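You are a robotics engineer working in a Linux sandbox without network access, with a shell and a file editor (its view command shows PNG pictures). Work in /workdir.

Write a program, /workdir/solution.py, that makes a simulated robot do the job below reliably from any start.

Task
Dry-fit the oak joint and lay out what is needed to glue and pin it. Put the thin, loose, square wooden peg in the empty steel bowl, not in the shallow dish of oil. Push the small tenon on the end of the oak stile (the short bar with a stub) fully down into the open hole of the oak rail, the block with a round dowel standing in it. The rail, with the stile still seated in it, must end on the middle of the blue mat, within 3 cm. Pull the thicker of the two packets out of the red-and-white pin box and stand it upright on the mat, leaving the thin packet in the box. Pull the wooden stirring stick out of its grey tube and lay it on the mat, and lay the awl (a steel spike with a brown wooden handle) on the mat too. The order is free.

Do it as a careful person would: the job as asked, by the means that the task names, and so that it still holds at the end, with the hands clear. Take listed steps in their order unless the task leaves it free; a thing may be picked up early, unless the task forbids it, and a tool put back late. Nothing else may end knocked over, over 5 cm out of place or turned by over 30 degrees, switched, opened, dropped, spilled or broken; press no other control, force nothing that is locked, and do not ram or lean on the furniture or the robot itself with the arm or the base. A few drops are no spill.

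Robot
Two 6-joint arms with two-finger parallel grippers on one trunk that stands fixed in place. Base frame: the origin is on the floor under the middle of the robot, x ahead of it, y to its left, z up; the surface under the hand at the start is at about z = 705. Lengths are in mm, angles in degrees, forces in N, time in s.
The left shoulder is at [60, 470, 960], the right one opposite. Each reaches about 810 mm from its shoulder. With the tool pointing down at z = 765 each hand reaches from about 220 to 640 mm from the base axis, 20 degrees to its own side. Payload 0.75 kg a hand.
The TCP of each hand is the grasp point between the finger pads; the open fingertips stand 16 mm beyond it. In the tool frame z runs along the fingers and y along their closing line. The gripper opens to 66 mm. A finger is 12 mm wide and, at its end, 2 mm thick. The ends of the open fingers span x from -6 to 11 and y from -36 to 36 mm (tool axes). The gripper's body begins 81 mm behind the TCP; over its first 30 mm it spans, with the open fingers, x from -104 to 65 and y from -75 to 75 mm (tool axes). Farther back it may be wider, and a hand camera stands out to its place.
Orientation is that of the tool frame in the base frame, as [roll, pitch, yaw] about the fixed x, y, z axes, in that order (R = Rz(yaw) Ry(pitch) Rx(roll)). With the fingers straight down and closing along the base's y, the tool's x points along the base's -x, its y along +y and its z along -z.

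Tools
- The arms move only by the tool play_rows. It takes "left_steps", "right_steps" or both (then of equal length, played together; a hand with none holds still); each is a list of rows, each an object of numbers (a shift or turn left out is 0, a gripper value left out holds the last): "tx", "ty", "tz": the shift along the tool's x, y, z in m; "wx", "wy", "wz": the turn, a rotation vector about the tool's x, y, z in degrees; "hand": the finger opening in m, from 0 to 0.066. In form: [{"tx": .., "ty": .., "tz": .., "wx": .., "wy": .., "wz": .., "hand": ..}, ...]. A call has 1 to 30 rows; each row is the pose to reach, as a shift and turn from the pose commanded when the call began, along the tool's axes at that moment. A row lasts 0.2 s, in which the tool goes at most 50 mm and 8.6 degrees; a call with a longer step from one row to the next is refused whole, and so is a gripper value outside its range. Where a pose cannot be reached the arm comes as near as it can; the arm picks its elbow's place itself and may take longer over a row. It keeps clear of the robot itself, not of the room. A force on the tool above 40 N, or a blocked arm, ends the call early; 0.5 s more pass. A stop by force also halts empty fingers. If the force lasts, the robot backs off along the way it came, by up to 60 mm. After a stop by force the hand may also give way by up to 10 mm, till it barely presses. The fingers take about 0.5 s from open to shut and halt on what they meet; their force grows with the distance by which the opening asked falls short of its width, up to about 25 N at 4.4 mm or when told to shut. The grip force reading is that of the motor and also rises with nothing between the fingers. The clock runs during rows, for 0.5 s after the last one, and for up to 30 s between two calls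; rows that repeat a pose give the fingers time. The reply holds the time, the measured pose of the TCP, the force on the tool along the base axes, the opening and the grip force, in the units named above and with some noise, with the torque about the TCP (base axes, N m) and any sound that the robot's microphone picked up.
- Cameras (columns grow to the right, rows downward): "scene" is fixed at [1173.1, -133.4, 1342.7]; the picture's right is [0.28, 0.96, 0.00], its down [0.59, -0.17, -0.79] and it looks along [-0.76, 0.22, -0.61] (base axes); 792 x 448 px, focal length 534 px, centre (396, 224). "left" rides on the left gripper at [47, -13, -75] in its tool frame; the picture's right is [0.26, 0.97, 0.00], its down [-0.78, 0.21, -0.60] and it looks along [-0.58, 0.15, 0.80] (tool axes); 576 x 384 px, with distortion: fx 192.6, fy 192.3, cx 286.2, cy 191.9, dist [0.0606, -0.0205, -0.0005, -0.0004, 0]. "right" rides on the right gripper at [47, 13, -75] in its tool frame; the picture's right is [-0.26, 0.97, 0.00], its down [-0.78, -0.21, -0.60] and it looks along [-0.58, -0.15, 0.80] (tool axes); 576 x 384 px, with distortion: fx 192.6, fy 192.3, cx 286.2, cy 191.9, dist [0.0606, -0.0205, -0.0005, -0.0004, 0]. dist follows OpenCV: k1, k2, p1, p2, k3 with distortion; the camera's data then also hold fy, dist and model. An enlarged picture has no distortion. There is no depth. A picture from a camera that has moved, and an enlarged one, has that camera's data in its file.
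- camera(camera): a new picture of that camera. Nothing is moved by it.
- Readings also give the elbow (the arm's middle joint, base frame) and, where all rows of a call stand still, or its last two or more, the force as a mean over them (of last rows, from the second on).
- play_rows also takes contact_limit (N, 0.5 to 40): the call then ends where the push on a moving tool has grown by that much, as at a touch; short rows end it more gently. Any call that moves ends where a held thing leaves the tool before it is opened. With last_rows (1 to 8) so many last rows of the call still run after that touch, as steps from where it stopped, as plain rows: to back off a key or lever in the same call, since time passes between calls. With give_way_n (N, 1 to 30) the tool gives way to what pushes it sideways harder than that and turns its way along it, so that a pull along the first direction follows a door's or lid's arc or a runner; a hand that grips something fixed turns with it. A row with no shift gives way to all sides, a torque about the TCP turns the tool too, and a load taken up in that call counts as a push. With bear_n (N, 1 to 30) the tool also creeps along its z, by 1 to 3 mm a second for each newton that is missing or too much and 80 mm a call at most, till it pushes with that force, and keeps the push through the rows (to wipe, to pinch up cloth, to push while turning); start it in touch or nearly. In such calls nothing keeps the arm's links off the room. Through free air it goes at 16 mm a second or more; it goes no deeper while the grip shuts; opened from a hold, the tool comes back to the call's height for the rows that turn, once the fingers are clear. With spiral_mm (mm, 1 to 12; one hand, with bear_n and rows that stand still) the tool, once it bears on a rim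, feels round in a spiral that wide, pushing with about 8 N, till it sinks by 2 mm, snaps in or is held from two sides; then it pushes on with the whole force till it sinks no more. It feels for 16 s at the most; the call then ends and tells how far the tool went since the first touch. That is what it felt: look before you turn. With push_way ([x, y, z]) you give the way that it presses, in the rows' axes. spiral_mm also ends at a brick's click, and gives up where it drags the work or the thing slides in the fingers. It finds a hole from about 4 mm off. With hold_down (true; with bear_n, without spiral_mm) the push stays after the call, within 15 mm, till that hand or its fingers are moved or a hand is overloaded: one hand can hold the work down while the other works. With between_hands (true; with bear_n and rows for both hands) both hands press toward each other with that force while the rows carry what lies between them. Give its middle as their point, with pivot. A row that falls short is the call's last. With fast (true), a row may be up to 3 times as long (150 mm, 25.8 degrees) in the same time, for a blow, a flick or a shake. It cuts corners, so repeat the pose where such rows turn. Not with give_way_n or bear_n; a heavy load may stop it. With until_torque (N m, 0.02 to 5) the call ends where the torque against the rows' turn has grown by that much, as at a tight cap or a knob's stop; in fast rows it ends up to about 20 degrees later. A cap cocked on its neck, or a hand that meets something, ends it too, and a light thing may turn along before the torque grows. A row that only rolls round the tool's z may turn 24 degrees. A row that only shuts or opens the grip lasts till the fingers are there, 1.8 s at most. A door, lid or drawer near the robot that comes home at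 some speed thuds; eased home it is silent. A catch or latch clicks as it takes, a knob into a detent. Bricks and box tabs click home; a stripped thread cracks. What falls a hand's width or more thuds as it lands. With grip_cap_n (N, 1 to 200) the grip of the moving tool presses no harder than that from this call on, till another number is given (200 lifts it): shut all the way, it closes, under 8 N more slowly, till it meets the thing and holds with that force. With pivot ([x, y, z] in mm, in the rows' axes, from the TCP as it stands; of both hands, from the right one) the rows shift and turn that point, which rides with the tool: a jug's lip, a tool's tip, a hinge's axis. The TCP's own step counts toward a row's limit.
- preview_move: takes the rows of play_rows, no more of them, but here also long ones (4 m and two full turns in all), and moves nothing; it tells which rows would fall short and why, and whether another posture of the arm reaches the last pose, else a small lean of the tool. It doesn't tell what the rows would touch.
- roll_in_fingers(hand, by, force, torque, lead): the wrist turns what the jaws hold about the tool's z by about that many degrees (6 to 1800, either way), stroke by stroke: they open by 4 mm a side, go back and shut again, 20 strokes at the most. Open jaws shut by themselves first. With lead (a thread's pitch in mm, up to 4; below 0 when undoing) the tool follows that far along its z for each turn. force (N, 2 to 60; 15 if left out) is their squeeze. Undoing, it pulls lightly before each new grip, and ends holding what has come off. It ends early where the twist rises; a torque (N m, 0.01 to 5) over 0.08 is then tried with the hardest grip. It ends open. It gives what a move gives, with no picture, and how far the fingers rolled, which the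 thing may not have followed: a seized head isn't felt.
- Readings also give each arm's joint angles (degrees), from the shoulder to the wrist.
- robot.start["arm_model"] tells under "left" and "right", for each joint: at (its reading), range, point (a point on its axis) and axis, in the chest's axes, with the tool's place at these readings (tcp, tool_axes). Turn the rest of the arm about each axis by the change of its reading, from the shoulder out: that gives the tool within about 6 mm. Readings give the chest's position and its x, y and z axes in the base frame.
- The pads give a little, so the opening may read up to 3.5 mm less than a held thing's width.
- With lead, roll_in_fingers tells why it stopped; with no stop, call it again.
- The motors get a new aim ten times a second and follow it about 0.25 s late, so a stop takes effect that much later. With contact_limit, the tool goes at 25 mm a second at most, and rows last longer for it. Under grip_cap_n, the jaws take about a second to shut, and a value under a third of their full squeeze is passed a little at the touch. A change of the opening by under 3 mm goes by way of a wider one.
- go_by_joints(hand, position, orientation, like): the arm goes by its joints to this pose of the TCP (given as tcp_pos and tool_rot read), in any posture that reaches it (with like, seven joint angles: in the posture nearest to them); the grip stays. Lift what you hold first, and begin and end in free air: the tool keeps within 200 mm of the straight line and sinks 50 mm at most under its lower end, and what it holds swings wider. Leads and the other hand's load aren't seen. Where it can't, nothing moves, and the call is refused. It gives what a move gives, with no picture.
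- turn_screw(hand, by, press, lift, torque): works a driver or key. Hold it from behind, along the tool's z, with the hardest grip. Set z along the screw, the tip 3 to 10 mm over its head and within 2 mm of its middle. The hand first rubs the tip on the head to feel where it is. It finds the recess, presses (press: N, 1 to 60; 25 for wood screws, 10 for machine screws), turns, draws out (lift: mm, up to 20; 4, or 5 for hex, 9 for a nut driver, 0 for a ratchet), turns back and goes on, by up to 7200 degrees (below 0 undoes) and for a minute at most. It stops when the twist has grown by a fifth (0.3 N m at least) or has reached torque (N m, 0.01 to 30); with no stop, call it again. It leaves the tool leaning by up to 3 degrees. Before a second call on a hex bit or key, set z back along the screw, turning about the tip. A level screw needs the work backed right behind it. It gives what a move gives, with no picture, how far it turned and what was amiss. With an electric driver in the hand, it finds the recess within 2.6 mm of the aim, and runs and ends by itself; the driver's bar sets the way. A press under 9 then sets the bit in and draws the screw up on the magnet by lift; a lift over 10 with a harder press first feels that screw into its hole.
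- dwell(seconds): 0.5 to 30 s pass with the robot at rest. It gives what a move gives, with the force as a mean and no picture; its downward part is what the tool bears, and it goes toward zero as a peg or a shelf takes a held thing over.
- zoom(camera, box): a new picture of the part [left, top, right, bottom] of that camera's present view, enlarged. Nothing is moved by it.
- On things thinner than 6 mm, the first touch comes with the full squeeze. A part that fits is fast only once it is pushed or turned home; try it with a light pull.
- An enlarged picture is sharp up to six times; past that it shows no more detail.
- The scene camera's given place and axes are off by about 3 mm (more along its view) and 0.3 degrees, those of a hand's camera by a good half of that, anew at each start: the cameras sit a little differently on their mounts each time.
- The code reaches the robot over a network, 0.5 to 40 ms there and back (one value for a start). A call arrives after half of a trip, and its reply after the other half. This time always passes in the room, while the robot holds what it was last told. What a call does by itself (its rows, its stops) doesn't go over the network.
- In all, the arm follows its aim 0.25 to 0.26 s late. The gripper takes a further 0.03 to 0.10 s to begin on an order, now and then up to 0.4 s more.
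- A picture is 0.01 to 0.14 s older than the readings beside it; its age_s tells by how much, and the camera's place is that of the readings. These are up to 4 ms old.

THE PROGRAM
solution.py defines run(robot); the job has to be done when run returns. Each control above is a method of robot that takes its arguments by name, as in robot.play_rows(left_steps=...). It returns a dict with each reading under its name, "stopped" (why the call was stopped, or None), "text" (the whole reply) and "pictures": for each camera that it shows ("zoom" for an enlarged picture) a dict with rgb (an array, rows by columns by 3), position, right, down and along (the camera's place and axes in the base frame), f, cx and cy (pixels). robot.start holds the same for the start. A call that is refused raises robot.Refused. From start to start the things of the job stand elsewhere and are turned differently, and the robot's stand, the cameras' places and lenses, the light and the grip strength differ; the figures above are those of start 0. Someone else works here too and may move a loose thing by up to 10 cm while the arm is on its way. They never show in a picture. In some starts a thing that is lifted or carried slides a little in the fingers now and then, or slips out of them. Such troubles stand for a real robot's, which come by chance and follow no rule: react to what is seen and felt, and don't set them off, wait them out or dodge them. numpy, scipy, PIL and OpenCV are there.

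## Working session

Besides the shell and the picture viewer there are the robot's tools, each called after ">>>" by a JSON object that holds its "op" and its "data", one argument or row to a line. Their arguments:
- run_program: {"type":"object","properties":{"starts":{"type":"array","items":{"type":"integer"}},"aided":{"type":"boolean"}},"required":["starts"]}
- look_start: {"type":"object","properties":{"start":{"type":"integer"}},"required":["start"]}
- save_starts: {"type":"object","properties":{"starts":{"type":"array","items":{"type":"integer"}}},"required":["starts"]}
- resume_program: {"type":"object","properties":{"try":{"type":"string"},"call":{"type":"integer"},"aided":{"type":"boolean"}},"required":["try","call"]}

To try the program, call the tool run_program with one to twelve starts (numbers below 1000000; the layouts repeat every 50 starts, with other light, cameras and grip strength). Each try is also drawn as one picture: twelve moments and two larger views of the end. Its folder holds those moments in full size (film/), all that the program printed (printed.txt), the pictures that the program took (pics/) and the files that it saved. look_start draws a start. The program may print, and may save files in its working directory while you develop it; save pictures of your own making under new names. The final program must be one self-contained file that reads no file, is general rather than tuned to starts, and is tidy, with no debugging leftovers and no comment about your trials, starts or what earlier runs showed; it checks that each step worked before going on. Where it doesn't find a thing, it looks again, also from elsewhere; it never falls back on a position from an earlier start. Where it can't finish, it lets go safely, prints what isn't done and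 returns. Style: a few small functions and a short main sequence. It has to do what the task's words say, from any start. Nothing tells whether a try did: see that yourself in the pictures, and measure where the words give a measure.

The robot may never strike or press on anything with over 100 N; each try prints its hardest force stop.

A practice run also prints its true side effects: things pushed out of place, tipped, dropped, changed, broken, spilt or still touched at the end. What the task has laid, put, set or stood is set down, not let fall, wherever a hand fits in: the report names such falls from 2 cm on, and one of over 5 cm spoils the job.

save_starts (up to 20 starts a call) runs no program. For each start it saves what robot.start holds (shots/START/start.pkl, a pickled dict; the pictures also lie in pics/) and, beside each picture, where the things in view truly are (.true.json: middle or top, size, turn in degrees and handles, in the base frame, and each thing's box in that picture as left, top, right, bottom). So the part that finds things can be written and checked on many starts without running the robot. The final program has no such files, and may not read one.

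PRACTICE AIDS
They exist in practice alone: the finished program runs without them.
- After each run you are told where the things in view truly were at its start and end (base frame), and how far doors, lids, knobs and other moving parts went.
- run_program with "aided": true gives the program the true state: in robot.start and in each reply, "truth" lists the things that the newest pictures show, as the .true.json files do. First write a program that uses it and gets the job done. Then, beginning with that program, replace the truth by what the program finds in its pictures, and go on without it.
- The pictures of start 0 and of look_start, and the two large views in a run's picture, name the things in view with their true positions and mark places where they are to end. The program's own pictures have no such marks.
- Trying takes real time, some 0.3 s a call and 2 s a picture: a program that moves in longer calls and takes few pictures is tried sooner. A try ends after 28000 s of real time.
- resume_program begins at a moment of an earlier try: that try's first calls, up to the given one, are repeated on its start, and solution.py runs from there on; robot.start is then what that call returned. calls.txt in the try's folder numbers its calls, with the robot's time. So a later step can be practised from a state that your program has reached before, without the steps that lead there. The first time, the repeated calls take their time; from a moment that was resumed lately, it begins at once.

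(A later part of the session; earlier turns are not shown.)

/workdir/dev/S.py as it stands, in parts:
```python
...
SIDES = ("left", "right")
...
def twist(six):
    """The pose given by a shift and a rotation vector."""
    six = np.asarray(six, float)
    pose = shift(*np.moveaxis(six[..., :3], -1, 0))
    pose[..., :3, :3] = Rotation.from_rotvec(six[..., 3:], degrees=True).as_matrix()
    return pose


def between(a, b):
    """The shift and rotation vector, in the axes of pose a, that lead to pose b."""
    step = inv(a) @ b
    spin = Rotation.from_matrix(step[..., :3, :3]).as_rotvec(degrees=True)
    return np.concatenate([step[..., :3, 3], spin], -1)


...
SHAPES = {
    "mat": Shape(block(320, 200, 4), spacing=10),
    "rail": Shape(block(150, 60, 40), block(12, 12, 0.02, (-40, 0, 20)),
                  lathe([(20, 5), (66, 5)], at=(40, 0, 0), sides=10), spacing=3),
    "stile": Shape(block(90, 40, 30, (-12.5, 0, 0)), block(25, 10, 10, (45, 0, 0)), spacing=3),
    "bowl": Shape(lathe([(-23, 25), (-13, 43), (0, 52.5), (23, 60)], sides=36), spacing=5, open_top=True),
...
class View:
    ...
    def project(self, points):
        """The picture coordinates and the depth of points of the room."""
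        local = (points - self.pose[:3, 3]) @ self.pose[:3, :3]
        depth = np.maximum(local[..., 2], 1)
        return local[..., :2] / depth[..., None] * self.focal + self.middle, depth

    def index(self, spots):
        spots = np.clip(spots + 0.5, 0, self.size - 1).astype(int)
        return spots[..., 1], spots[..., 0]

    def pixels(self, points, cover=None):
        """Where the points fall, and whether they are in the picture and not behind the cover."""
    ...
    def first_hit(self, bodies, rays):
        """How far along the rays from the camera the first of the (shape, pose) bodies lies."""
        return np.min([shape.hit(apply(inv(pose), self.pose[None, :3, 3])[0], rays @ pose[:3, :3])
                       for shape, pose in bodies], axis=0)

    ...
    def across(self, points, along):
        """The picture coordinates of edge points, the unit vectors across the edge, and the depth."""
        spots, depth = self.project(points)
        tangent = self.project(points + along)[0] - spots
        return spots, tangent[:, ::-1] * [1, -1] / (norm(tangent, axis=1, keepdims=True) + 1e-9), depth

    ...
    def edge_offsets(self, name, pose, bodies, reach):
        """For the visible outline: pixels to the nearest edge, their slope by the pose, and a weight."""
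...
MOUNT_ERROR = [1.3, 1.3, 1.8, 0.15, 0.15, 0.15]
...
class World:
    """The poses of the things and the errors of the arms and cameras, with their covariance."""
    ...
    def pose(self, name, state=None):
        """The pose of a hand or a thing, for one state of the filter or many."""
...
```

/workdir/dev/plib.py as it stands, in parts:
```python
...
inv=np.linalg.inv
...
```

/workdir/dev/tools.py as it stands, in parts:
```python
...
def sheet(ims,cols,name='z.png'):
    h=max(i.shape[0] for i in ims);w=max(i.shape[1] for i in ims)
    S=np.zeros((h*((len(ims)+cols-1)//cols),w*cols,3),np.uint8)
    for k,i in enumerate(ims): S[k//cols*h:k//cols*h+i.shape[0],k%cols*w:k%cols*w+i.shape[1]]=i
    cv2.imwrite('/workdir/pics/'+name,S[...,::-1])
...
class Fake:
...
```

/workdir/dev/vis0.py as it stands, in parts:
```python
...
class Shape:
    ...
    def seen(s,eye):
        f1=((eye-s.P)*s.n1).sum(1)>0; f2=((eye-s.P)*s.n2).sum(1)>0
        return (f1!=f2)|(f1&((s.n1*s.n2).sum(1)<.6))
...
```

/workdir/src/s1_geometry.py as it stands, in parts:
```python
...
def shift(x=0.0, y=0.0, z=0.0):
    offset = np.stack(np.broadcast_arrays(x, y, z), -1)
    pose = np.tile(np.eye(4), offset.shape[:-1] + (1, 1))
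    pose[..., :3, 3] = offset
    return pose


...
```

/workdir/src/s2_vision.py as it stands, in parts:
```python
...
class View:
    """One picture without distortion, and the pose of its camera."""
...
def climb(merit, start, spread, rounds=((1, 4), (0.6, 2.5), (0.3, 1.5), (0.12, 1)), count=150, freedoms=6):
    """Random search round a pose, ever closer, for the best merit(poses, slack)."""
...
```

```bash
cd /workdir; cat dev/tools.py dev/common.py dev/b1.py; cat dev/plib.py; cat dev/p2.py
```

```text
import json,pickle,cv2,numpy as np,glob,time
src=''.join(open(f).read() for f in sorted(glob.glob('/workdir/src/s[0-9]_*.py')))
open('/workdir/dev/S.py','w').write(src)
from S import *
np.set_printoptions(precision=1,suppress=True,linewidth=170)
exec(open('/workdir/dev/common.py').read())
def sheet(ims,cols,name='z.png'):
    h=max(i.shape[0] for i in ims);w=max(i.shape[1] for i in ims)
    S=np.zeros((h*((len(ims)+cols-1)//cols),w*cols,3),np.uint8)
    for k,i in enumerate(ims): S[k//cols*h:k//cols*h+i.shape[0],k%cols*w:k%cols*w+i.shape[1]]=i
    cv2.imwrite('/workdir/pics/'+name,S[...,::-1])
def start_truth(s):
    return truth_poses([t for c in('scene','left','right') for t in json.load(open(f'/workdir/shots/{s}/pics/000_{c}.true.json'))['things']])
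class Fake:
    def __init__(s,n): s.start=pickle.load(open(f'/workdir/shots/{n}/start.pkl','rb'))
    def camera(s,camera): return {'pictures':{camera:s.start['pictures'][camera]}}
NAMES={'square oak peg':'peg','steel parts dish':'bowl','tenoned oak stile':'stile','dowelled oak rail':'rail','thick pin packet':'packet','thin pin packet':'thin packet','stirring stick':'stick','marking awl':'awl','stick holder':'tube','panel pin box':'box','non-slip mat':'mat'}
def truth_poses(things):
    W={}
    for t in things:
        if t['name']=='top side of the mat': W['mat']=shift(*t['top'])@shift(0,0,-2)@turn('z',90)
        n=NAMES.get(t['name'])
        if not n: continue
        off={'rail':180,'mat':180,'awl':90}.get(n,90)
        W[n]=shift(*t['centre'])@turn('z',t['yaw']+off)
        if n=='stick': W[n]=shift(*t['centre'])@turn('y',90+t['tilt'])
        if n=='awl': W[n]=W[n]@turn('y',-2)
    return W
def draw(v,w,robot=True):
    im=(np.clip(cv2.cvtColor(v.lab/np.float32([1,1.5,1.5]),cv2.COLOR_Lab2RGB),0,1)*255).astype(np.uint8)
    B=w.bodies(); eye=v.pose[:3,3]
    for k,(sh,T) in enumerate(B+(v.bodies if robot else [])):
        keep=sh.outline(apply(inv(T),eye[None]))[0]; P=apply(T,sh.edge[keep])
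        P=P[v.pixels(P)[1]&(v.first_hit(B+v.bodies,P-eye)>.995)]
        for u in v.project(P)[0]: cv2.circle(im,tuple(np.round(u).astype(int)),0 if k<len(B) else 2,(0,255,0) if k<len(B) else (255,0,255),-1)
    return im
from tools import *
import sys,S
ORDER=['mat','rail','stile','bowl','box','packet','thin packet','tube','stick','awl','peg']
scores={}
bp=S.best_pose
def spy(name,*a):
    r=bp(name,*a); scores.setdefault(name,[]).append(round(float(r[0]),2)); return r
S.best_pose=spy
for s in map(int,sys.argv[1:]):
    t=time.time(); scores.clear(); w=World(Fake(s)); T=start_truth(s)
    w.look('scene'); w.find('mat'); w.look('right'); w.look('left')
    out=''
    for n in ORDER:
        ok=w.find(n)
        e=norm((w.pose(n)-T[n])[:3,3]) if ok and n in T else -1
        a=np.degrees(np.arccos(min(1,abs(w.pose(n)[:3,0]@T[n][:3,0])))) if e>=0 and n not in('bowl','tube') else 0
        out+=f" {n[:5]} {'/'.join(map(str,scores.get(n,[])))}"+(f' **{e:.0f}mm {a:.0f}d**' if e>7 or a>6 or not ok else '')
    print(s,out,f'{time.time()-t:.0f}s',flush=True)
    sheet([draw(v,w) for v in w.views],2)
import numpy as np, cv2, pickle
from scipy.spatial.transform import Rotation as Rot
np.set_printoptions(precision=1,suppress=True,linewidth=160)
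def turn(axis,deg):
    T=np.eye(4); T[:3,:3]=Rot.from_euler(axis,deg,degrees=True).as_matrix(); return T
def shift(x=0,y=0,z=0):
    T=np.eye(4); T[:3,3]=x,y,z; return T
inv=np.linalg.inv
C=turn('y',90)
L1,L2,L3=305.9,300.0,199.7
def fk(side,q):
    s=1 if side=='right' else -1
    return shift(60,-s*470,960)@turn('z',s*q[0])@turn('y',q[1]+11.31-90)@shift(L1)@turn('y',q[3]-11.31)@shift(L2)@turn('x',s*q[4])@turn('y',q[5])@turn('x',s*q[6])@shift(L3)@C
def ik(side,T):
    s=1 if side=='right' else -1
    w=T[:3,3]-L3*T[:3,2]-[60,-s*470,960]
    az=np.degrees(np.arctan2(w[1],w[0])); d=np.linalg.norm(w)
    if d>L1+L2: return []
    bend=np.degrees(np.arccos((d*d-L1*L1-L2*L2)/(2*L1*L2)))
    up=np.degrees(np.arctan2(-w[2],np.hypot(w[0],w[1]))-np.arccos((d*d+L1*L1-L2*L2)/(2*L1*d)))
    M=(inv(turn('z',az)@turn('y',up+bend))@T@inv(C))[:3,:3]
    a,b,c=Rot.from_matrix(M).as_euler('XYX',degrees=True)
    wr=lambda x:(x+180)%360-180
    return [np.array([s*az,up+90-11.31,0,bend+11.31,wr(s*(a+k)),b*(1-k/90),wr(s*(c+k))]) for k in (0,180)]
def tool(p,yaw=0,lean=0,roll=0):
    return shift(*p)@turn('z',yaw)@turn('y',180-lean)@turn('z',roll)
def diff(A,B):
    D=inv(A)@B
    return np.r_[D[:3,3],Rot.from_matrix(D[:3,:3]).as_rotvec(degrees=True)]
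def wdiff(A,B):
    return np.r_[B[:3,3]-A[:3,3],Rot.from_matrix(B[:3,:3]@A[:3,:3].T).as_rotvec(degrees=True)]
def step(v):
    T=shift(*v[:3]); T[:3,:3]=Rot.from_rotvec(v[3:],degrees=True).as_matrix(); return T
class Bot:
    def __init__(s,robot):
        s.r=robot; s.last=robot.start; s.cmd={h:s.pose(h) for h in('left','right')}; s.log=[]
    def pose(s,h):
        return shift(*s.last[h+'_tcp_pos'])@turn('xyz',s.last[h+'_tool_rot'])
    def play(s,h,poses,hand=None,**kw):
        for i in range(0,len(poses),30):
            rows=[]
            for P in poses[i:i+30]:
                v=diff(s.cmd[h],P); row=dict(zip(('tx','ty','tz','wx','wy','wz'),map(float,np.r_[v[:3]/1000,v[3:]])))
                if hand is not None: row['hand']=hand/1000
                rows.append(row)
            s.last=s.r.play_rows(**{h+'_steps':rows},**kw)
            s.cmd[h]=P
            if s.last['stopped']:
                print('STOP',s.last['stopped']); s.cmd[h]=s.pose(h); break
        return s.last
    def line(s,h,T,v=30,w=6,**kw):
        A=s.cmd[h]; d=diff(A,T); n=int(max(np.linalg.norm(d[:3])/v,np.linalg.norm(d[3:])/w))+1
        return s.play(h,[A@step(d*k/n) for k in range(1,n+1)],**kw)
    def rep(s,h,tag=''):
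        print(tag,'t',s.last['time'],'err',wdiff(s.cmd[h],s.pose(h)),'F',s.last[h+'_contact_force'],'q',s.last[h+'_joint angles'],'gap',s.last[h+'_finger_gap'])
    def pic(s,cam,box=None,tag=''):
        r=s.r.camera(camera=cam) if box is None else s.r.zoom(camera=cam,box=box)
        p=list(r['pictures'].values())[0]
        s.log.append(dict(tag=tag,cam=cam,pic=p,read={k:v for k,v in s.last.items() if k not in('pictures','text')},truth=r.get('truth')))
        return p
    def save(s,name='log.pkl'):
        pickle.dump(s.log,open(name,'wb'))
def proj(c,p):
    d=np.array(p,float)-c['position']
    return np.array([c['cx']+c['f']*(d@c['right'])/(d@c['along']), c['cy']+c['f']*(d@c['down'])/(d@c['along'])])
def run(robot):
    b=Bot(robot); rng=np.random.default_rng(0); L=[]
    def rec(h,tag): L.append((h,tag,b.cmd[h].copy(),{k:v for k,v in b.last.items() if k not in('pictures','truth')}))
    def gj(h,T):
        b.last=robot.go_by_joints(hand=h,position=[float(x) for x in T[:3,3]],orientation=[float(x) for x in Rot.from_matrix(T[:3,:3]).as_euler('xyz',degrees=True)]); b.cmd[h]=T; b.rep(h,'gj')
    c=robot.start['pictures']['scene']
    gj('right',tool((400,-450,1000)))
    for roll in (0,90):
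        b.line('left',tool((520,200,960),0,0,roll)); u,v=proj(c,(520,200,1060)); b.pic('scene',[int(u-130),int(max(0,v-100)),int(u+130),int(max(0,v-100)+200)],tag='g'); b.pic('left',tag='gh')
    b.line('left',tool((450,400,1000)))
    for h,s in(('right',-1),('left',1)):
        for base in (tool((400,s*250,960),-s*30,10),tool((540,s*130,900),-s*10,40)):
            gj(h,base); rec(h,'gj')
            q0=ik(h,base)[0]
            for k in range(9):
                q=q0+rng.choice([-1,1],7)*[3,2,0,3,6,5,6]*(1+k%2)*.5
                b.line(h,fk(h,q),v=15,w=3); rec(h,'r')
        b.line(h,tool((400,s*400,1000)))
    h='right'
    gj(h,tool((420,-330,850)))
    b.line(h,tool((420,-330,750)),hand=20); b.rep(h,'low'); rec(h,'low')
    b.line(h,tool((420,-330,700)),v=3,contact_limit=5); print(b.last['text']); rec(h,'stop')
    b.last=robot.dwell(seconds=1); b.rep(h,'dwell'); rec(h,'stop')
    b.line(h,shift(0,0,60)@b.cmd[h]); b.rep(h,'up'); rec(h,'after')
    b.pic('right',tag='gap20')
    for T in (tool((235,-230,720)),tool((225,-230,720),0,20),tool((215,-15,745),90,0),tool((215,-15,745),90,25),tool((215,-15,745),0,0),tool((235,-180,720),0,10),tool((260,-230,720),0,30),tool((290,-230,720),0,35),tool((205,-40,760),0,-20)):
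        v=diff(b.cmd[h],T); row=dict(zip(('tx','ty','tz','wx','wy','wz'),map(float,np.r_[v[:3]/1000,v[3:]])))
        print(T[:3,3],robot.preview_move(right_steps=[row])['text'])
    pickle.dump(L,open('L.pkl','wb')); b.save()
```

View /workdir/start0/pics/000_scene.png

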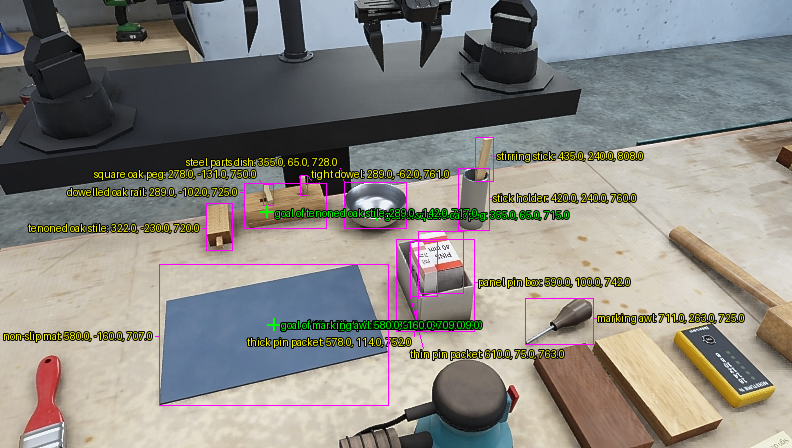

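```bash
cd /workdir; cat runs/004_start0/printed.txt | head -50; ls runs/004_start0 runs/004_start0/pics | head -70; cat shots/0/pics/000_scene.true.json | head -c 3500; cat summ2.py
```

```text
((400, -160, 950), 0, 0, 0) t 1.6 err [-1.  -0.4  4.7  0.1 -0.1  0.1] F [-8.4, -7.1, 0.3] q [42.4, 21.5, 0.0, 80.5, 0.0, 77.9, 42.2] gap 66.1
   fk err [-0.4 -0.3 -0.3  0.  -0.  -0.1] ik [42.4 21.4  0.  80.7  0.  77.7 42.3]
((400, -160, 950), 0, 0, 60) t 4.1 err [ 0.2  0.9  3.2  0.4 -0.2  0.3] F [3.8, 3.7, 5.2] q [42.4, 21.7, 0.0, 80.6, 0.2, 77.2, 102.0] gap 66.1
   fk err [-0.1 -0.8  0.3 -0.1 -0.  -0.1] ik [ 42.4  21.6   0.   80.7   0.1  77.3 102.1]
((400, -160, 950), 0, 0, -60) t 8.6 err [ 0.2  1.1  2.7  0.4 -0.3 -0.5] F [-2.4, -1.5, -0.3] q [42.4, 21.7, 0.0, 80.6, 0.2, 77.2, -17.2] gap 66.1
   fk err [-0.1 -0.6 -0.2 -0.1 -0.  -0.1] ik [ 42.4  21.6   0.   80.8   0.2  77.1 -17.2]
((480, -160, 900), 30, 30, 0) t 10.8 err [ 0.5  1.5 -3.9 -0.   0.8  0.2] F [7.5, 5.2, 2.5] q [37.9, 21.4, 0.0, 98.1, -6.7, 31.7, 12.5] gap 66.1
   fk err [ 0.3 -0.1  0.8  0.2 -0.1 -0.1] ik [37.8 21.3  0.  98.1 -6.6 31.6 12.4]
((560, -140, 850), 30, 50, 0) t 12.5 err [-6.   0.   7.3 -0.5  1.6 -0.1] F [-6.4, -3.5, 7.5] q [35.0, 32.8, 0.0, 96.4, -54.8, 4.4, 58.3] gap 66.1
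   fk err [ 0.1 -0.5 -0.   0.1 -0.  -0.1] ik [ 34.9  32.8   0.   96.5 -55.7   4.3  59.2]
((330, -230, 830), 0, 0, 0) t 15.0 err [-3.5 -2.   5.8 -1.1  1.6  0.2] F [11.3, 8.3, -6.8] q [41.6, 15.7, 0.0, 115.5, 0.4, 50.8, 41.0] gap 66.1
   fk err [-0.3 -0.3  0.4 -0.  -0.1 -0.1] ik [ 41.6  15.6   0.  115.6   0.3  50.8  41.2]
((380, -200, 850), 0, -30, 0) t 16.8 err [-6.6 -0.8 11.6 -0.5  0.7  0.2] F [-14.2, -9.6, 1.2] q [33.1, 36.7, 0.0, 79.5, 15.7, 90.7, 29.4] gap 66.1
   fk err [-0.1  0.3  0.8  0.1 -0.2 -0.1] ik [33.1 36.5  0.  79.6 15.7 90.6 29.5]
((330, -130, 850), 0, 0, 0) t 18.6 err [-6.1 -0.8 -0.6 -1.8  2.5 -0.1] F [11.2, 14.5, -3.7] q [51.7, 25.7, 0.0, 95.6, 1.0, 61.7, 51.2] gap 66.1
   fk err [-0.2 -0.2  0.4  0.  -0.  -0.1] ik [51.7 25.6  0.  95.7  1.  61.7 51.3]
((330, -130, 850), 90, 20, 0) t 22.3 err [-7.4 -1.1  1.1 -1.7  2.2  0.1] F [10.9, 11.6, -4.0] q [45.7, 18.3, 0.0, 109.9, 21.5, 42.0, -58.9] gap 66.1
   fk err [-0.3 -0.6  0.1  0.   0.  -0.1] ik [ 45.7  18.2   0.  110.1  21.6  41.9 -58.9]
((450, -250, 950), 0, 0, 0) t 26.0 err [-6.9  1.6 10.2 -0.   1.1  0.5] F [-15.0, -8.3, -4.4] q [29.8, 18.8, 0.0, 83.7, 0.5, 78.5, 29.1] gap 66.1
   fk err [-0.4  0.   0.2  0.1 -0.  -0.1] ik [29.8 18.7  0.  83.8  0.5 78.4 29.2]
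x1 t 26.8 err [-6.6  1.3 10.7 -0.1  1.1  0.3] F [-15.5, -7.5, -4.0] q [29.7, 19.0, 0.0, 83.4, 0.5, 78.7, 29.2] gap 66.1
x1 t 27.5 err [-5.9  2.  10.6 -0.   1.   0.3] F [-15.2, -8.1, -4.3] q [29.7, 19.3, 0.0, 82.9, 0.5, 78.8, 29.2] gap 66.1
x1 t 28.2 err [-5.9  1.7 10.6 -0.1  1.   0.2] F [-16.3, -8.6, -4.0] q [29.6, 19.5, 0.0, 82.6, 0.5, 78.9, 29.2] gap 66.1
x1 t 28.9 err [-5.9  1.   9.8 -0.1  1.1  0.1] F [-14.9, -7.5, -3.3] q [29.5, 19.7, 0.0, 82.4, 0.5, 79.0, 29.2] gap 66.1
x1 t 29.6 err [-6.6  0.9  9.8 -0.1  1.1  0.1] F [-14.9, -8.0, -3.9] q [29.4, 19.7, 0.0, 82.4, 0.5, 79.0, 29.2] gap 66.1
x1 t 30.3 err [-6.2  1.6  9.5 -0.1  1.1  0. ] F [-15.7, -7.5, -3.5] q [29.4, 20.0, 0.0, 82.0, 0.5, 79.0, 29.2] gap 66.1
x2 t 31.1 err [-5.7  0.8 10.1 -0.1  1.1  0. ] F [-16.4, -7.6, -2.8] q [29.2, 20.3, 0.0, 81.4, 0.5, 79.4, 29.0] gap 66.1
x2 t 31.8 err [-6.   1.4 10.4 -0.1  1.1  0. ] F [-15.1, -7.8, -4.2] q [29.1, 20.6, 0.0, 80.9, 0.5, 79.5, 28.9] gap 66.1
x-2 t 32.5 err [-3.5  1.1 10.4 -0.1  1.1  0. ] F [-6.1, -3.9, -0.7] q [29.0, 20.7, 0.0, 80.8, 0.5, 79.6, 28.9] gap 66.1
x-2 t 33.3 err [-2.4  0.4  9.2 -0.2  1.3  0. ] F [4.4, 1.6, 3.2] q [29.0, 20.7, 0.0, 81.0, 0.5, 79.6, 28.9] gap 66.1
x-2 t 34.0 err [-2.   0.1  7.5 -0.4  1.6  0. ] F [8.3, 4.2, 2.8] q [29.1, 20.7, 0.0, 81.4, 0.5, 79.6, 28.9] gap 66.1
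x-2 t 34.7 err [-2.2  0.   5.4 -0.6  1.9  0. ] F [11.4, 4.7, 2.8] q [29.2, 20.7, 0.0, 81.8, 0.5, 79.6, 29.0] gap 66.1
x-2 t 35.4 err [-2.3 -0.1  3.6 -0.7  2.3  0. ] F [13.0, 5.9, 2.8] q [29.4, 20.7, 0.0, 82.2, 0.5, 79.6, 29.2] gap 66.1
x-2 t 36.1 err [-2.2  0.   1.1 -0.9  2.5  0.1] F [15.0, 7.8, 1.6] q [29.5, 20.6, 0.0, 82.7, 0.5, 79.4, 29.3] gap 66.1
z2 t 36.9 err [-2.4  0.2 -0.9 -0.9  2.5  0.1] F [14.1, 7.1, -0.2] q [29.5, 20.6, 0.0, 82.7, 0.5, 79.4, 29.3] gap 66.1
z2 t 37.6 err [-2.5  0.2 -2.9 -0.9  2.5  0.1] F [10.2, 4.9, -2.2] q [29.5, 20.6, 0.0, 82.7, 0.5, 79.4, 29.3] gap 66.1
z2 t 38.3 err [-3.5 -0.1 -4.6 -1.   2.8  0.1] F [4.4, 3.1, -5.5] q [29.5, 20.6, 0.0, 82.7, 0.5, 79.7, 29.3] gap 66.1
z2 t 39.0 err [-4.  -0.9 -5.5 -1.2  3.   0.1] F [-0.4, 0.2, -9.2] q [29.5, 20.6, 0.0, 82.6, 0.5, 80.1, 29.3] gap 66.1
z2 t 39.7 err [-4.4 -0.5 -6.5 -1.2  3.1  0. ] F [1.3, -1.1, -8.3] q [29.6, 20.5, 0.0, 82.4, 0.5, 80.4, 29.3] gap 66.1
z2 t 40.4 err [-5.  -0.8 -7.3 -1.3  3.2  0. ] F [1.7, 0.4, -8.6] q [29.6, 20.4, 0.0, 82.4, 0.5, 80.7, 29.3] gap 66.1
z2 t 41.1 err [-4.4 -0.6 -6.9 -1.3  3.1  0.1] F [0.8, -0.6, -9.0] q [29.6, 20.4, 0.0, 81.9, 0.5, 81.1, 29.3] gap 66.1
z2 t 41.9 err [-4.5 -0.5 -7.5 -1.3  3.2  0.1] F [1.8, 1.5, -9.2] q [29.6, 20.4, 0.0, 81.6, 0.5, 81.4, 29.3] gap 66.1
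z-2 t 42.6 err [-4.4 -0.5 -5.2 -1.3  3.2  0.1] F [6.4, 3.3, -5.8] q [29.6, 20.4, 0.0, 81.6, 0.5, 81.4, 29.3] gap 66.1
z-2 t 43.3 err [-4.1 -0.3 -3.  -1.2  3.1  0.1] F [10.5, 7.3, -0.8] q [29.6, 20.3, 0.0, 81.6, 0.5, 81.3, 29.3] gap 66.1
z-2 t 44.0 err [-3.2  0.2 -0.9 -1.   2.7  0.1] F [15.5, 9.3, 2.4] q [29.6, 20.3, 0.0, 81.7, 0.5, 80.9, 29.3] gap 66.1
z-2 t 44.7 err [-2.7  0.4  0.4 -0.9  2.5  0.1] F [14.4, 8.7, 2.1] q [29.6, 20.3, 0.0, 81.8, 0.5, 80.6, 29.3] gap 66.1
z-2 t 45.4 err [-2.3  0.5  1.1 -0.9  2.4  0.1] F [13.6, 8.0, 3.0] q [29.6, 20.3, 0.0, 82.0, 0.5, 80.3, 29.3] gap 66.1
z-2 t 46.1 err [-3.1  0.   1.4 -0.9  2.5  0.1] F [14.2, 7.1, 3.0] q [29.6, 20.3, 0.0, 82.4, 0.5, 80.0, 29.3] gap 66.1
((450, 100, 1000), 0, 0, 0) t 47.7 err [-2.4 -0.2  4.3 -0.2 -0.2  0.2] F [-18.9, 18.0, -8.7] q [43.7, 40.6, 0.0, 38.9, 0.0, 100.4, 43.9] gap 66.0
   fk err [ 0.   0.2  0.6 -0.1 -0.1 -0. ] ik [ 43.7  40.4   0.   39.2   0.  100.1  43.9]
runs/004_start0:
calls.txt
film
film.png
log.pkl
pics
printed.txt
solution.py

runs/004_start0/pics:
000_left.json
000_left.png
000_right.json
000_right.png
000_scene.json
000_scene.png
002_right.json
002_right.png
004_right.json
004_right.png
007_right.json
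007_right.png
009_right.json
009_right.png
011_right.json
011_right.png
014_right.json
014_right.png
016_right.json
016_right.png
018_right.json
018_right.png
021_right.json
021_right.png
023_right.json
023_right.png
056_zoom.json
056_zoom.png
058_left.json
058_left.png
061_left.json
061_left.png
063_left.json
063_left.png
066_left.json
066_left.png
068_left.json
068_left.png
070_left.json
070_left.png
073_left.json
073_left.png
074_zoom.json
074_zoom.png
{"time_s": 0.0, "things": [{"name": "square oak peg", "centre": [278.0, -131.0, 750.0], "size": [10.0, 10.0, 60.0], "yaw": -86.0, "tilt": 90, "foot_top_z": [745.0, 755.0], "box": [263, 184, 273, 205]}, {"name": "steel parts dish", "centre": [355.0, 65.0, 728.0], "size": [120.0, 117.0, 46.0], "yaw": 18.0, "tilt": 0, "foot_top_z": [705.0, 751.0], "box": [344, 182, 406, 228]}, {"name": "tenoned oak stile", "centre": [322.0, -230.0, 720.0], "size": [40.0, 30.0, 115.0], "yaw": -90.0, "tilt": 90, "foot_top_z": [705.0, 735.0], "box": [206, 203, 232, 250]}, {"name": "rail mortise", "top": [289.0, -142.0, 717.0], "size": [12.0, 12.0], "yaw": -90.0}, {"name": "dowelled oak rail", "centre": [289.0, -102.0, 725.0], "size": [150.0, 60.0, 40.0], "yaw": -90.0, "tilt": 0, "foot_top_z": [705.0, 745.0], "box": [244, 183, 326, 228]}, {"name": "top side of the mat", "top": [580.0, -160.0, 709.0], "size": [320.0, 200.0], "yaw": -90.0}, {"name": "thick pin packet", "centre": [578.0, 114.0, 752.0], "size": [44.0, 90.0, 86.0], "yaw": -90.0, "tilt": 0, "foot_top_z": [709.0, 795.0], "box": [418, 231, 463, 293]}, {"name": "stirring stick", "centre": [435.0, 240.0, 808.0], "size": [16.0, 6.0, 200.0], "yaw": -90.0, "tilt": 9, "foot_top_z": [709.0, 907.0], "box": [475, 137, 493, 181]}, {"name": "marking awl", "centre": [711.0, 263.0, 725.0], "size":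 [38.0, 130.0, 38.0], "yaw": -164.0, "tilt": 2, "foot_top_z": [704.0, 746.0], "box": [525, 298, 593, 344]}, {"name": "stick holder", "centre": [420.0, 240.0, 760.0], "size": [48.0, 48.0, 110.0], "yaw": -90.0, "tilt": 0, "foot_top_z": [705.0, 815.0], "box": [458, 168, 489, 230]}, {"name": "tight dowel", "centre": [289.0, -62.0, 761.0], "moves": "slides", "axis": [0.0, 0.0, -1.0], "now": 0.0, "shut_open": [0.0, 20.0], "box": [300, 175, 307, 195]}, {"name": "thin pin packet", "centre": [610.0, 75.0, 763.0], "size": [20.0, 70.0, 108.0], "yaw": -90.0, "tilt": 0, "foot_top_z": [709.0, 817.0], "box": [410, 241, 437, 296]}, {"name": "panel pin box", "centre": [590.0, 100.0, 742.0], "size": [85.0, 130.0, 75.0], "yaw": -90.0, "tilt": 0, "foot_top_z": [705.0, 780.0], "box": [396, 239, 474, 331]}, {"name": "non-slip mat", "centre": [580.0, -160.0, 707.0], "size": [320.0, 200.0, 4.0], "yaw": -90.0, "tilt": 0, "foot_top_z": [705.0, 709.0], "box": [159, 264, 388, 405]}]}import json,sys,pickle
allnames=set()
for s in range(40):
    seen={}
    for c in ('scene','left','right'):
        for t in json.load(open(f'shots/{s}/pics/000_{c}.true.json'))['things']:
            seen.setdefault(t['name'],t)
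    allnames|=set(seen)
    def g(n):
        t=seen.get(n)
        if not t: return '-'
        c=t.get('centre',t.get('top'))
        return f"({c[0]:.0f},{c[1]:.0f}|{t.get('yaw'):.0f})"
    d=pickle.load(open(f'shots/{s}/start.pkl','rb'))
    print(s,'mat',g('top side of the mat'),'rail',g('dowelled oak rail'),'stile',g('tenoned oak stile'),'bowl',g('steel parts dish'),'awl',g('marking awl'),'box',g('panel pin box'),'tube',g('stick holder'),'cam',d['pictures']['scene']['position'],d['pictures']['scene']['f'])
print(allnames)
```

```bash
cd /workdir/dev; cat > c1.py <<'E'
from tools import *
ims=[]
for side in SIDES:
    acc=[]
    for s in range(40):
        w=Fake(s); v=View(side,w.start['pictures'][side],{})
        acc.append(v.lab[...,0])
    acc=np.array(acc)
    for im in (acc[3],np.median(acc,0)):
        im=np.clip((im/100)**.6*255,0,255).astype(np.uint8)[130:330,150:430]
        ims.append(cv2.resize(np.dstack([im]*3),None,fx=2.5,fy=2.5,interpolation=cv2.INTER_CUBIC))
sheet(ims,2)
E
python3 c1.py
```

```text
(no output)
```

View /workdir/pics/z.png

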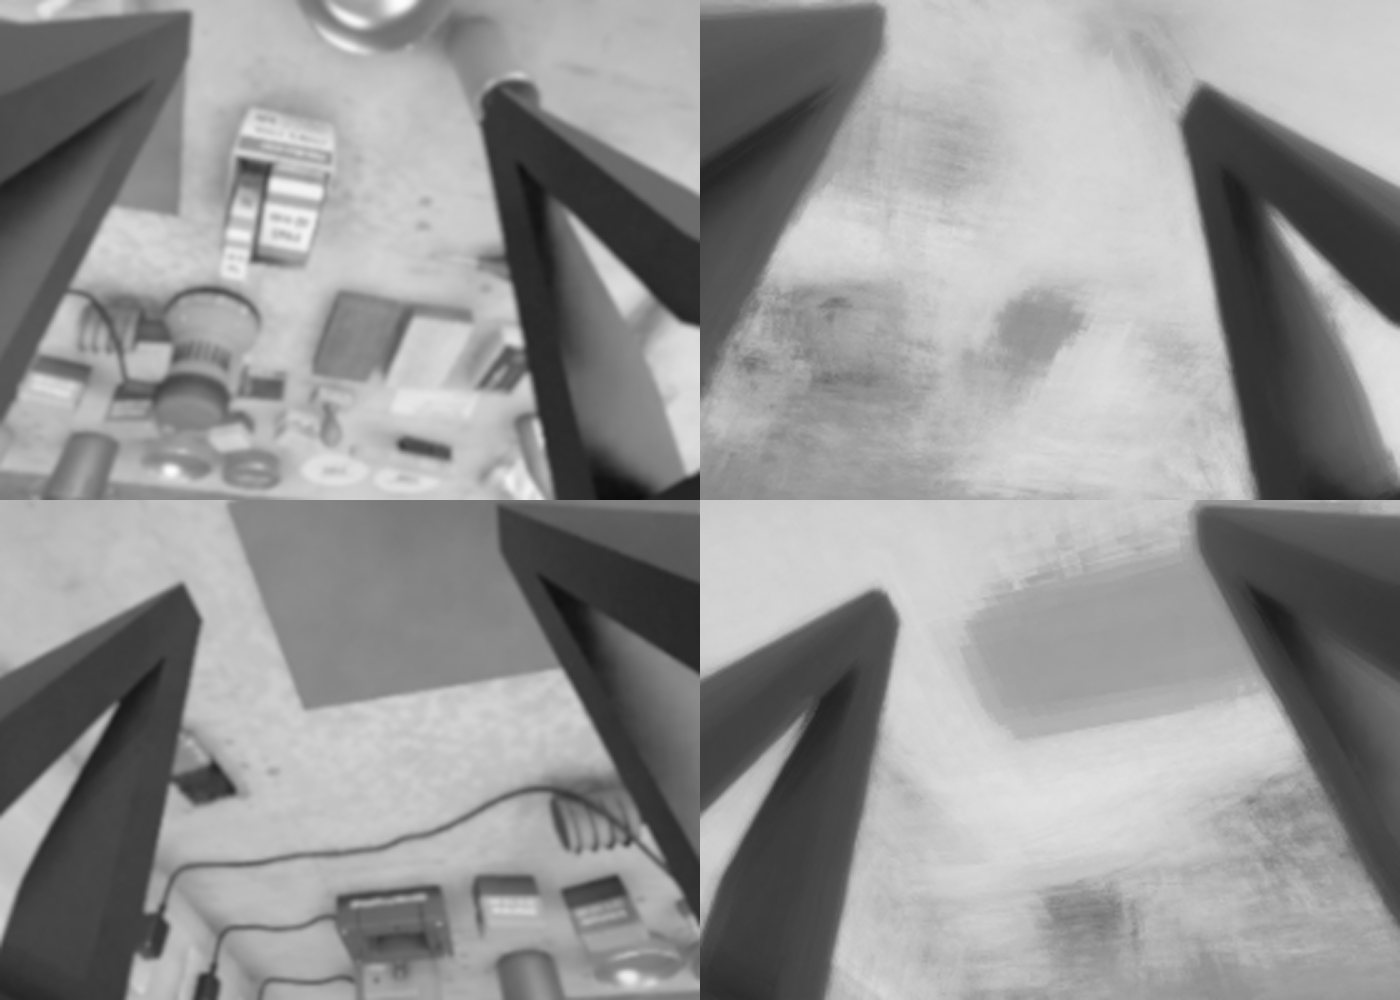

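```bash
cd /workdir/dev; cat > c2.py <<'E'
from tools import *
import S
from scipy.optimize import least_squares
np.set_printoptions(precision=2)
data=[]
for s in range(0,40):
    f=Fake(s); w=World(f)
    for side in SIDES:
        v=View(side,f.start['pictures'][side],{}); v.pose=w.mounts[side]; v.mount=w.mounts[side]; v.side=side; v.gap=w.gap[side]; v.e=np.zeros(6); v.tone=None
        data.append(v)
for side in SIDES:
    M=np.array([between(data[SIDES.index(side)].mount,v.mount) for v in data if v.side==side]); print(side,M.mean(0),M.std(0),[round(v.focal[0]) for v in data if v.side==side][:10])
def shape(p,gap=66):
    x0,x1,z,t,b0,b1,bt,inn=p
    secs=[(z,x0,x1,0,t),(-30,b0,b1,inn,bt)]
    return [np.array([[x,sd*(gap/2+y),zz] for zz,l,r,i,th in secs for x in (l,r) for y in (i,th)]) for sd in (-1,1)]
p=np.array([-6,6,16,2,-23,23,21,0.])
def fit(v,reaches):
    for reach in reaches:
        v.pose=v.mount@twist(v.e)
        o,sl,wt=v.edge_offsets('f',np.eye(4),[(SHAPES['f'],np.eye(4))],reach)
        pr=v.e+np.vstack([0*v.e,.01*np.eye(6)]); seen=inv(v.mount@twist(pr)); J=sl@between(seen[0],seen[1:]).T*100
        P=np.diag(1/np.square(MOUNT_ERROR)); st=0*v.e
        for sc in reach/np.arange(1,5):
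            W=wt/(1+((o-J@st)/sc)**2)/2
            st=np.linalg.solve(J.T*W@J+P,J.T*W@o-P@v.e)
        v.e=v.e+st
    v.pose=v.mount@twist(v.e)
class F(Shape):
    def outline(self,eyes):
        one,two=(eyes@n.T>(self.edge*n).sum(1) for n in self.normals)
        return (one!=two)&(self.edge[:,2]>-28)
for it in range(5):
    SHAPES['f']=F(*shape(p),spacing=2)
    obs=[]
    for v in data:
        fit(v,(8,5,3,2) if it<2 else (3,2))
        sh=SHAPES['f']; keep=sh.outline(v.pose[None,:3,3])[0]; P=sh.edge[keep]; A=sh.along[keep]
        k=v.pixels(P)[1]&(v.first_hit([(sh,np.eye(4))],P-v.pose[:3,3])>.995)
        sp,ac,_=v.across(P[k],A[k]); o,sl,wt=v.edge_offsets('f',np.eye(4),[(sh,np.eye(4))],4 if it<2 else 2)
        # barycentric in the corners
        C=np.vstack(shape(p)); B=[]
        for q in P[k]:
            best=None
            d=C[:,None]-C[None]; L=(d*d).sum(-1)+1e-9; t=np.clip(((q-C[None])*d).sum(-1)/L,0,1); r=norm(C[None]+t[...,None]*d-q,axis=-1)
            i,j=np.unravel_index(r.argmin(),r.shape); b=np.zeros(16); b[i]+=t[i,j]; b[j]+=1-t[i,j]; B.append(b)
        obs.append((v,np.array(B),sp+ac*o[:,None],ac,wt))
    def res(x):
        C=np.vstack(shape(x[:8])); out=[(x[:8]-[-6,6,16,2,-23,23,21,0])/[1,3,.3,1,10,10,10,2]]
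        for n,(v,B,sp,ac,wt) in enumerate(obs):
            v.pose=v.mount@twist(np.r_[x[8+3*n:11+3*n],v.e[3:]])
            out+= [((v.project(B@C)[0]-sp)*ac).sum(1)*np.sqrt(wt)*.7,x[8+3*n:11+3*n]/MOUNT_ERROR[:3]]
        return np.concatenate(out)
    r=least_squares(res,np.r_[p,np.concatenate([v.e[:3] for v in data])],loss='soft_l1',max_nfev=6)
    p=r.x[:8]
    for n,v in enumerate(data): v.e[:3]=r.x[8+3*n:11+3*n]
    E=np.array([v.e for v in data])
    print(p,np.median(abs(r.fun)),E[::2].mean(0),E[1::2].mean(0),E.std(0),flush=True)
ims=[]
for v in data[6:10]:
    v.pose=v.mount@twist(v.e); sh=SHAPES['f']; P=sh.edge[sh.outline(v.pose[None,:3,3])[0]]
    im=np.clip((v.lab[...,0]/100)**.6*255,0,255).astype(np.uint8)[110:290,150:430]; im=cv2.resize(np.dstack([im]*3),None,fx=2.5,fy=2.5,interpolation=cv2.INTER_CUBIC)
    for u in v.project(P)[0]: cv2.circle(im,tuple(np.round((u+.5-[150,110])*2.5-.5).astype(int)),1,(255,0,0),-1)
    ims.append(im)
sheet(ims,2)
E
time python3 c2.py
```

```text
left [-0.1  -0.43 -0.2   0.04 -0.06 -0.01] [0.33 0.28 0.22 0.05 0.05 0.06] [193, 193, 193, 193, 193, 193, 193, 193, 193, 193]
right [ 0.72  0.57  0.47  0.01 -0.   -0.07] [0.71 0.67 0.57 0.06 0.05 0.07] [193, 193, 193, 193, 193, 193, 193, 193, 193, 193]
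[ -3.15   7.96  14.82  -4.46 -22.93  19.95  41.14   0.47] 0.42118187485555003 [ 0.33  0.13 -0.32  0.    0.    0.  ] [-0.21  0.01  0.59  0.    0.   -0.  ] [0.78 0.82 1.5  0.01 0.02 0.02]
[ -3.32   7.03  16.76  -3.99 -24.63  14.93  69.93   1.92] 0.3156955472427654 [ 0.08  0.11 -0.01  0.01  0.01 -0.01] [-0.21  0.23  0.21  0.01 -0.01  0.01] [2.29 1.22 2.01 0.02 0.05 0.02]
[ -2.61   7.23  16.46  -4.33 -22.13  15.36  66.21   1.29] 0.09971285876232408 [ 0.25  0.06  0.09  0.    0.   -0.01] [-0.32  0.22  0.08  0.   -0.    0.02] [2.28 1.23 1.49 0.02 0.05 0.04]
[ -2.11   7.4   16.1   -4.53 -20.22  14.55  70.6    0.68] 0.09730686130980377 [ 0.35  0.12  0.02  0.    0.01 -0.01] [-0.38  0.19  0.23  0.   -0.01  0.01] [2.2  1.22 1.36 0.02 0.05 0.03]
[ -1.74   7.46  16.13  -4.56 -18.75  14.52  70.44   0.22] 0.09417464976246509 [ 0.41  0.17 -0.09 -0.    0.01 -0.01] [-0.43  0.14  0.26 -0.   -0.01  0.  ] [2.17 1.19 1.36 0.02 0.05 0.03]
real	0m27.596s
user	0m33.034s
sys	0m1.296s
```

View /workdir/pics/z.png

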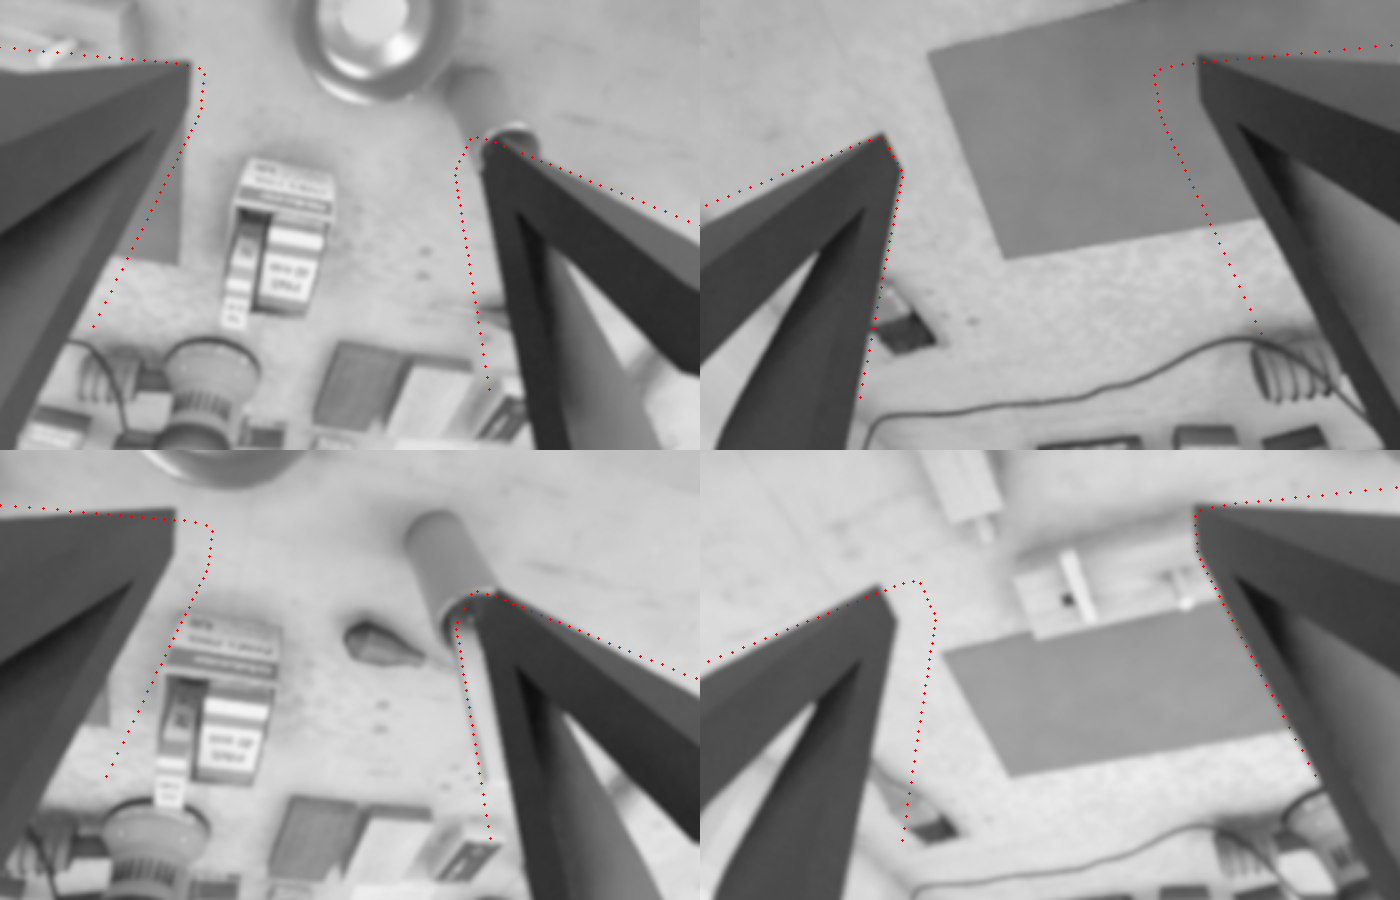

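```bash
cd /workdir/dev; cat > c3.py <<'E'
from tools import *
from scipy.optimize import least_squares
np.set_printoptions(precision=2)
data=[]
for s in range(0,40):
    f=Fake(s); w=World(f)
    for side in SIDES:
        v=View(side,f.start['pictures'][side],{}); v.mount=w.mounts[side]; v.side=side; v.gap=w.gap[side]; v.e=np.zeros(3); v.tone=None
        data.append(v)
M={}
for side in SIDES:
    L=[v for v in data if v.side==side]; M[side]=L[0].mount@twist(np.mean([between(L[0].mount,v.mount) for v in L],0)); print(M[side].round(3))
v=data[0]
def back(u,axis,val):
    r=M['left'][:3,:3]@np.r_[(np.array(u)-v.middle)/v.focal,1]; o=M['left'][:3,3]; return o+r*(val-o[axis])/r[axis]
for u in((223.6,132.4),(223.6,148),(350,164.4),(343.2,178.8)): print(back(u,2,16))
print(back((150,280),1,-33),back((372.4,330),1,33),back((430,214),2,-20),back((150,134),2,-20))
def poly(p,sd):
    x0,x1,y,z,lx,ux,uy,t=p
    return np.array([[ux,sd*uy,-15],[x0,sd*(y+t),z],[x0,sd*y,z],[x1,sd*y,z],[lx,sd*y,-15]])
def pts(p):
    P=[];A=[]
    for sd in(-1,1):
        Q=poly(p,sd)
        for i,n in((0,12),(2,5),(3,14)):
            t=np.linspace(.15,.85,n)[:,None]; P.append(Q[i]+t*(Q[i+1]-Q[i])); A.append(np.tile((Q[i+1]-Q[i])/norm(Q[i+1]-Q[i]),(n,1)))
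    return np.vstack(P),np.vstack(A)
p=np.array([-5,6,33,16,17,-16,47,2.])
def samp(v,sp): return cv2.remap(v.lab[...,0],np.float32(sp),None,cv2.INTER_LINEAR)
for it in range(4):
    P,A=pts(p); obs=[]
    for v in data:
        v.pose=M[v.side]; sp,ac,_=v.across(P,A); sg=np.where(P[:,1]>0,1,-1)[:,None]; ac=ac*sg
        def merit(E,slack):
            s=v.project(P[None]-E[:,None,:3,3])[0]
            return np.tanh(abs(samp(v,s+ac*slack)-samp(v,s-ac*slack))/20).mean(1)
        m,E=climb(merit,np.eye(4),lambda a,n:a@shift(*(n*1.5).T),((1.3,4),(.6,2.5),(.3,1.5),(.12,1)),300,3); v.e=E[:3,3]; v.m=m
        sp=v.project(P-v.e)[0]; st=np.arange(-4,4.01,.25); L=samp(v,sp[:,None]+ac[:,None]*st[:,None]); g=abs(L[:,4:]-L[:,:-4])
        obs.append((v,sp+ac*st[2:-2][g.argmax(1)][:,None],ac))
    def res(x):
        P=pts(x[:8])[0]; out=[(x[:8]-[-6,6,33,16,17,-16,47,2])/[3,3,2,1,10,10,10,1]]
        for n,(v,sp,ac) in enumerate(obs):
            e=x[8+3*n:11+3*n]; out+=[((v.project(P-e)[0]-sp)*ac).sum(1),e/1.6]
        return np.concatenate(out)
    r=least_squares(res,np.r_[p,np.concatenate([v.e for v in data])],loss='soft_l1',f_scale=.5,max_nfev=8); p=r.x[:8]
    E=r.x[8:].reshape(-1,3); print(p,np.median(abs(r.fun)),E[::2].mean(0),E[1::2].mean(0),E.std(0),'merit',np.percentile([v.m for v in data],[0,10,50]),'climb-vs-ls',(E-[v.e for v in data]).std(0),flush=True)
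print('corr with given',np.corrcoef(np.c_[E,[(v.mount-M[v.side])[:3,3] for v in data]].T)[:3,3:])
ims=[]
for v,e in list(zip(data,E))[6:10]:
    im=np.clip((v.lab[...,0]/100)**.6*255,0,255).astype(np.uint8)[110:290,150:430]; im=cv2.resize(np.dstack([im]*3),None,fx=2,fy=2,interpolation=cv2.INTER_CUBIC)
    for u in v.project(pts(p)[0]-e)[0]: cv2.circle(im,tuple(np.round((u+.5-[150,110])*2-.5).astype(int)),1,(255,0,0),-1)
    ims.append(im)
sheet(ims,2)
E
time python3 c3.py
```

```text
[[  0.26  -0.78  -0.58  47.13]
 [  0.97   0.21   0.15 -12.44]
 [  0.    -0.6    0.8  -74.99]
 [  0.     0.     0.     1.  ]]
[[ -0.26  -0.78  -0.58  47.17]
 [  0.97  -0.2   -0.15  12.37]
 [  0.    -0.6    0.8  -74.4 ]
 [  0.     0.     0.     1.  ]]
[  8.26 -32.95  16.  ]
[  0.15 -32.39  16.  ]
[ 7.91 33.39 16.  ]
[-1.43 33.79 16.  ]
[ -5.69 -33.   -49.97] [-15.88  33.   -51.96] [ 11.41  55.18 -20.  ] [ 17.67 -45.51 -20.  ]
[-12.97   7.02  34.02  19.37  18.4   -9.44  44.55   6.76] 0.8994830446824755 [-0.23 -0.02 -0.6 ] [-0.45 -0.03 -0.38] [1.5  1.81 2.63] merit [0.32 0.39 0.51] climb-vs-ls [0.33 0.38 1.04]
[-19.22   6.73  34.79  21.49  18.67  -5.59  42.21  10.72] 0.8907920653825956 [ 0.06  0.56 -0.37] [-0.08 -0.36  0.25] [1.32 1.2  2.25] merit [0.32 0.39 0.49] climb-vs-ls [0.47 0.33 1.5 ]
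[-24.42   6.9   34.69  21.37  18.75  -4.26  42.02  16.01] 0.9044809229993087 [ 0.23  1.03 -0.43] [-0.13 -1.    0.63] [1.29 1.72 2.9 ] merit [0.33 0.38 0.48] climb-vs-ls [0.5  0.55 1.53]
[-25.77   8.14  33.62  18.09  19.08  -3.01  41.71  20.11] 0.798771995357729 [ 0.53  1.75 -1.13] [ 0.08 -1.37 -0.  ] [1.48 2.41 2.87] merit [0.33 0.36 0.47] climb-vs-ls [0.45 0.51 1.17]
corr with given [[-0.03  0.06 -0.08]
 [-0.03 -0.06  0.06]
 [-0.04  0.12 -0.04]]
real	0m16.072s
user	0m21.498s
sys	0m1.086s
```

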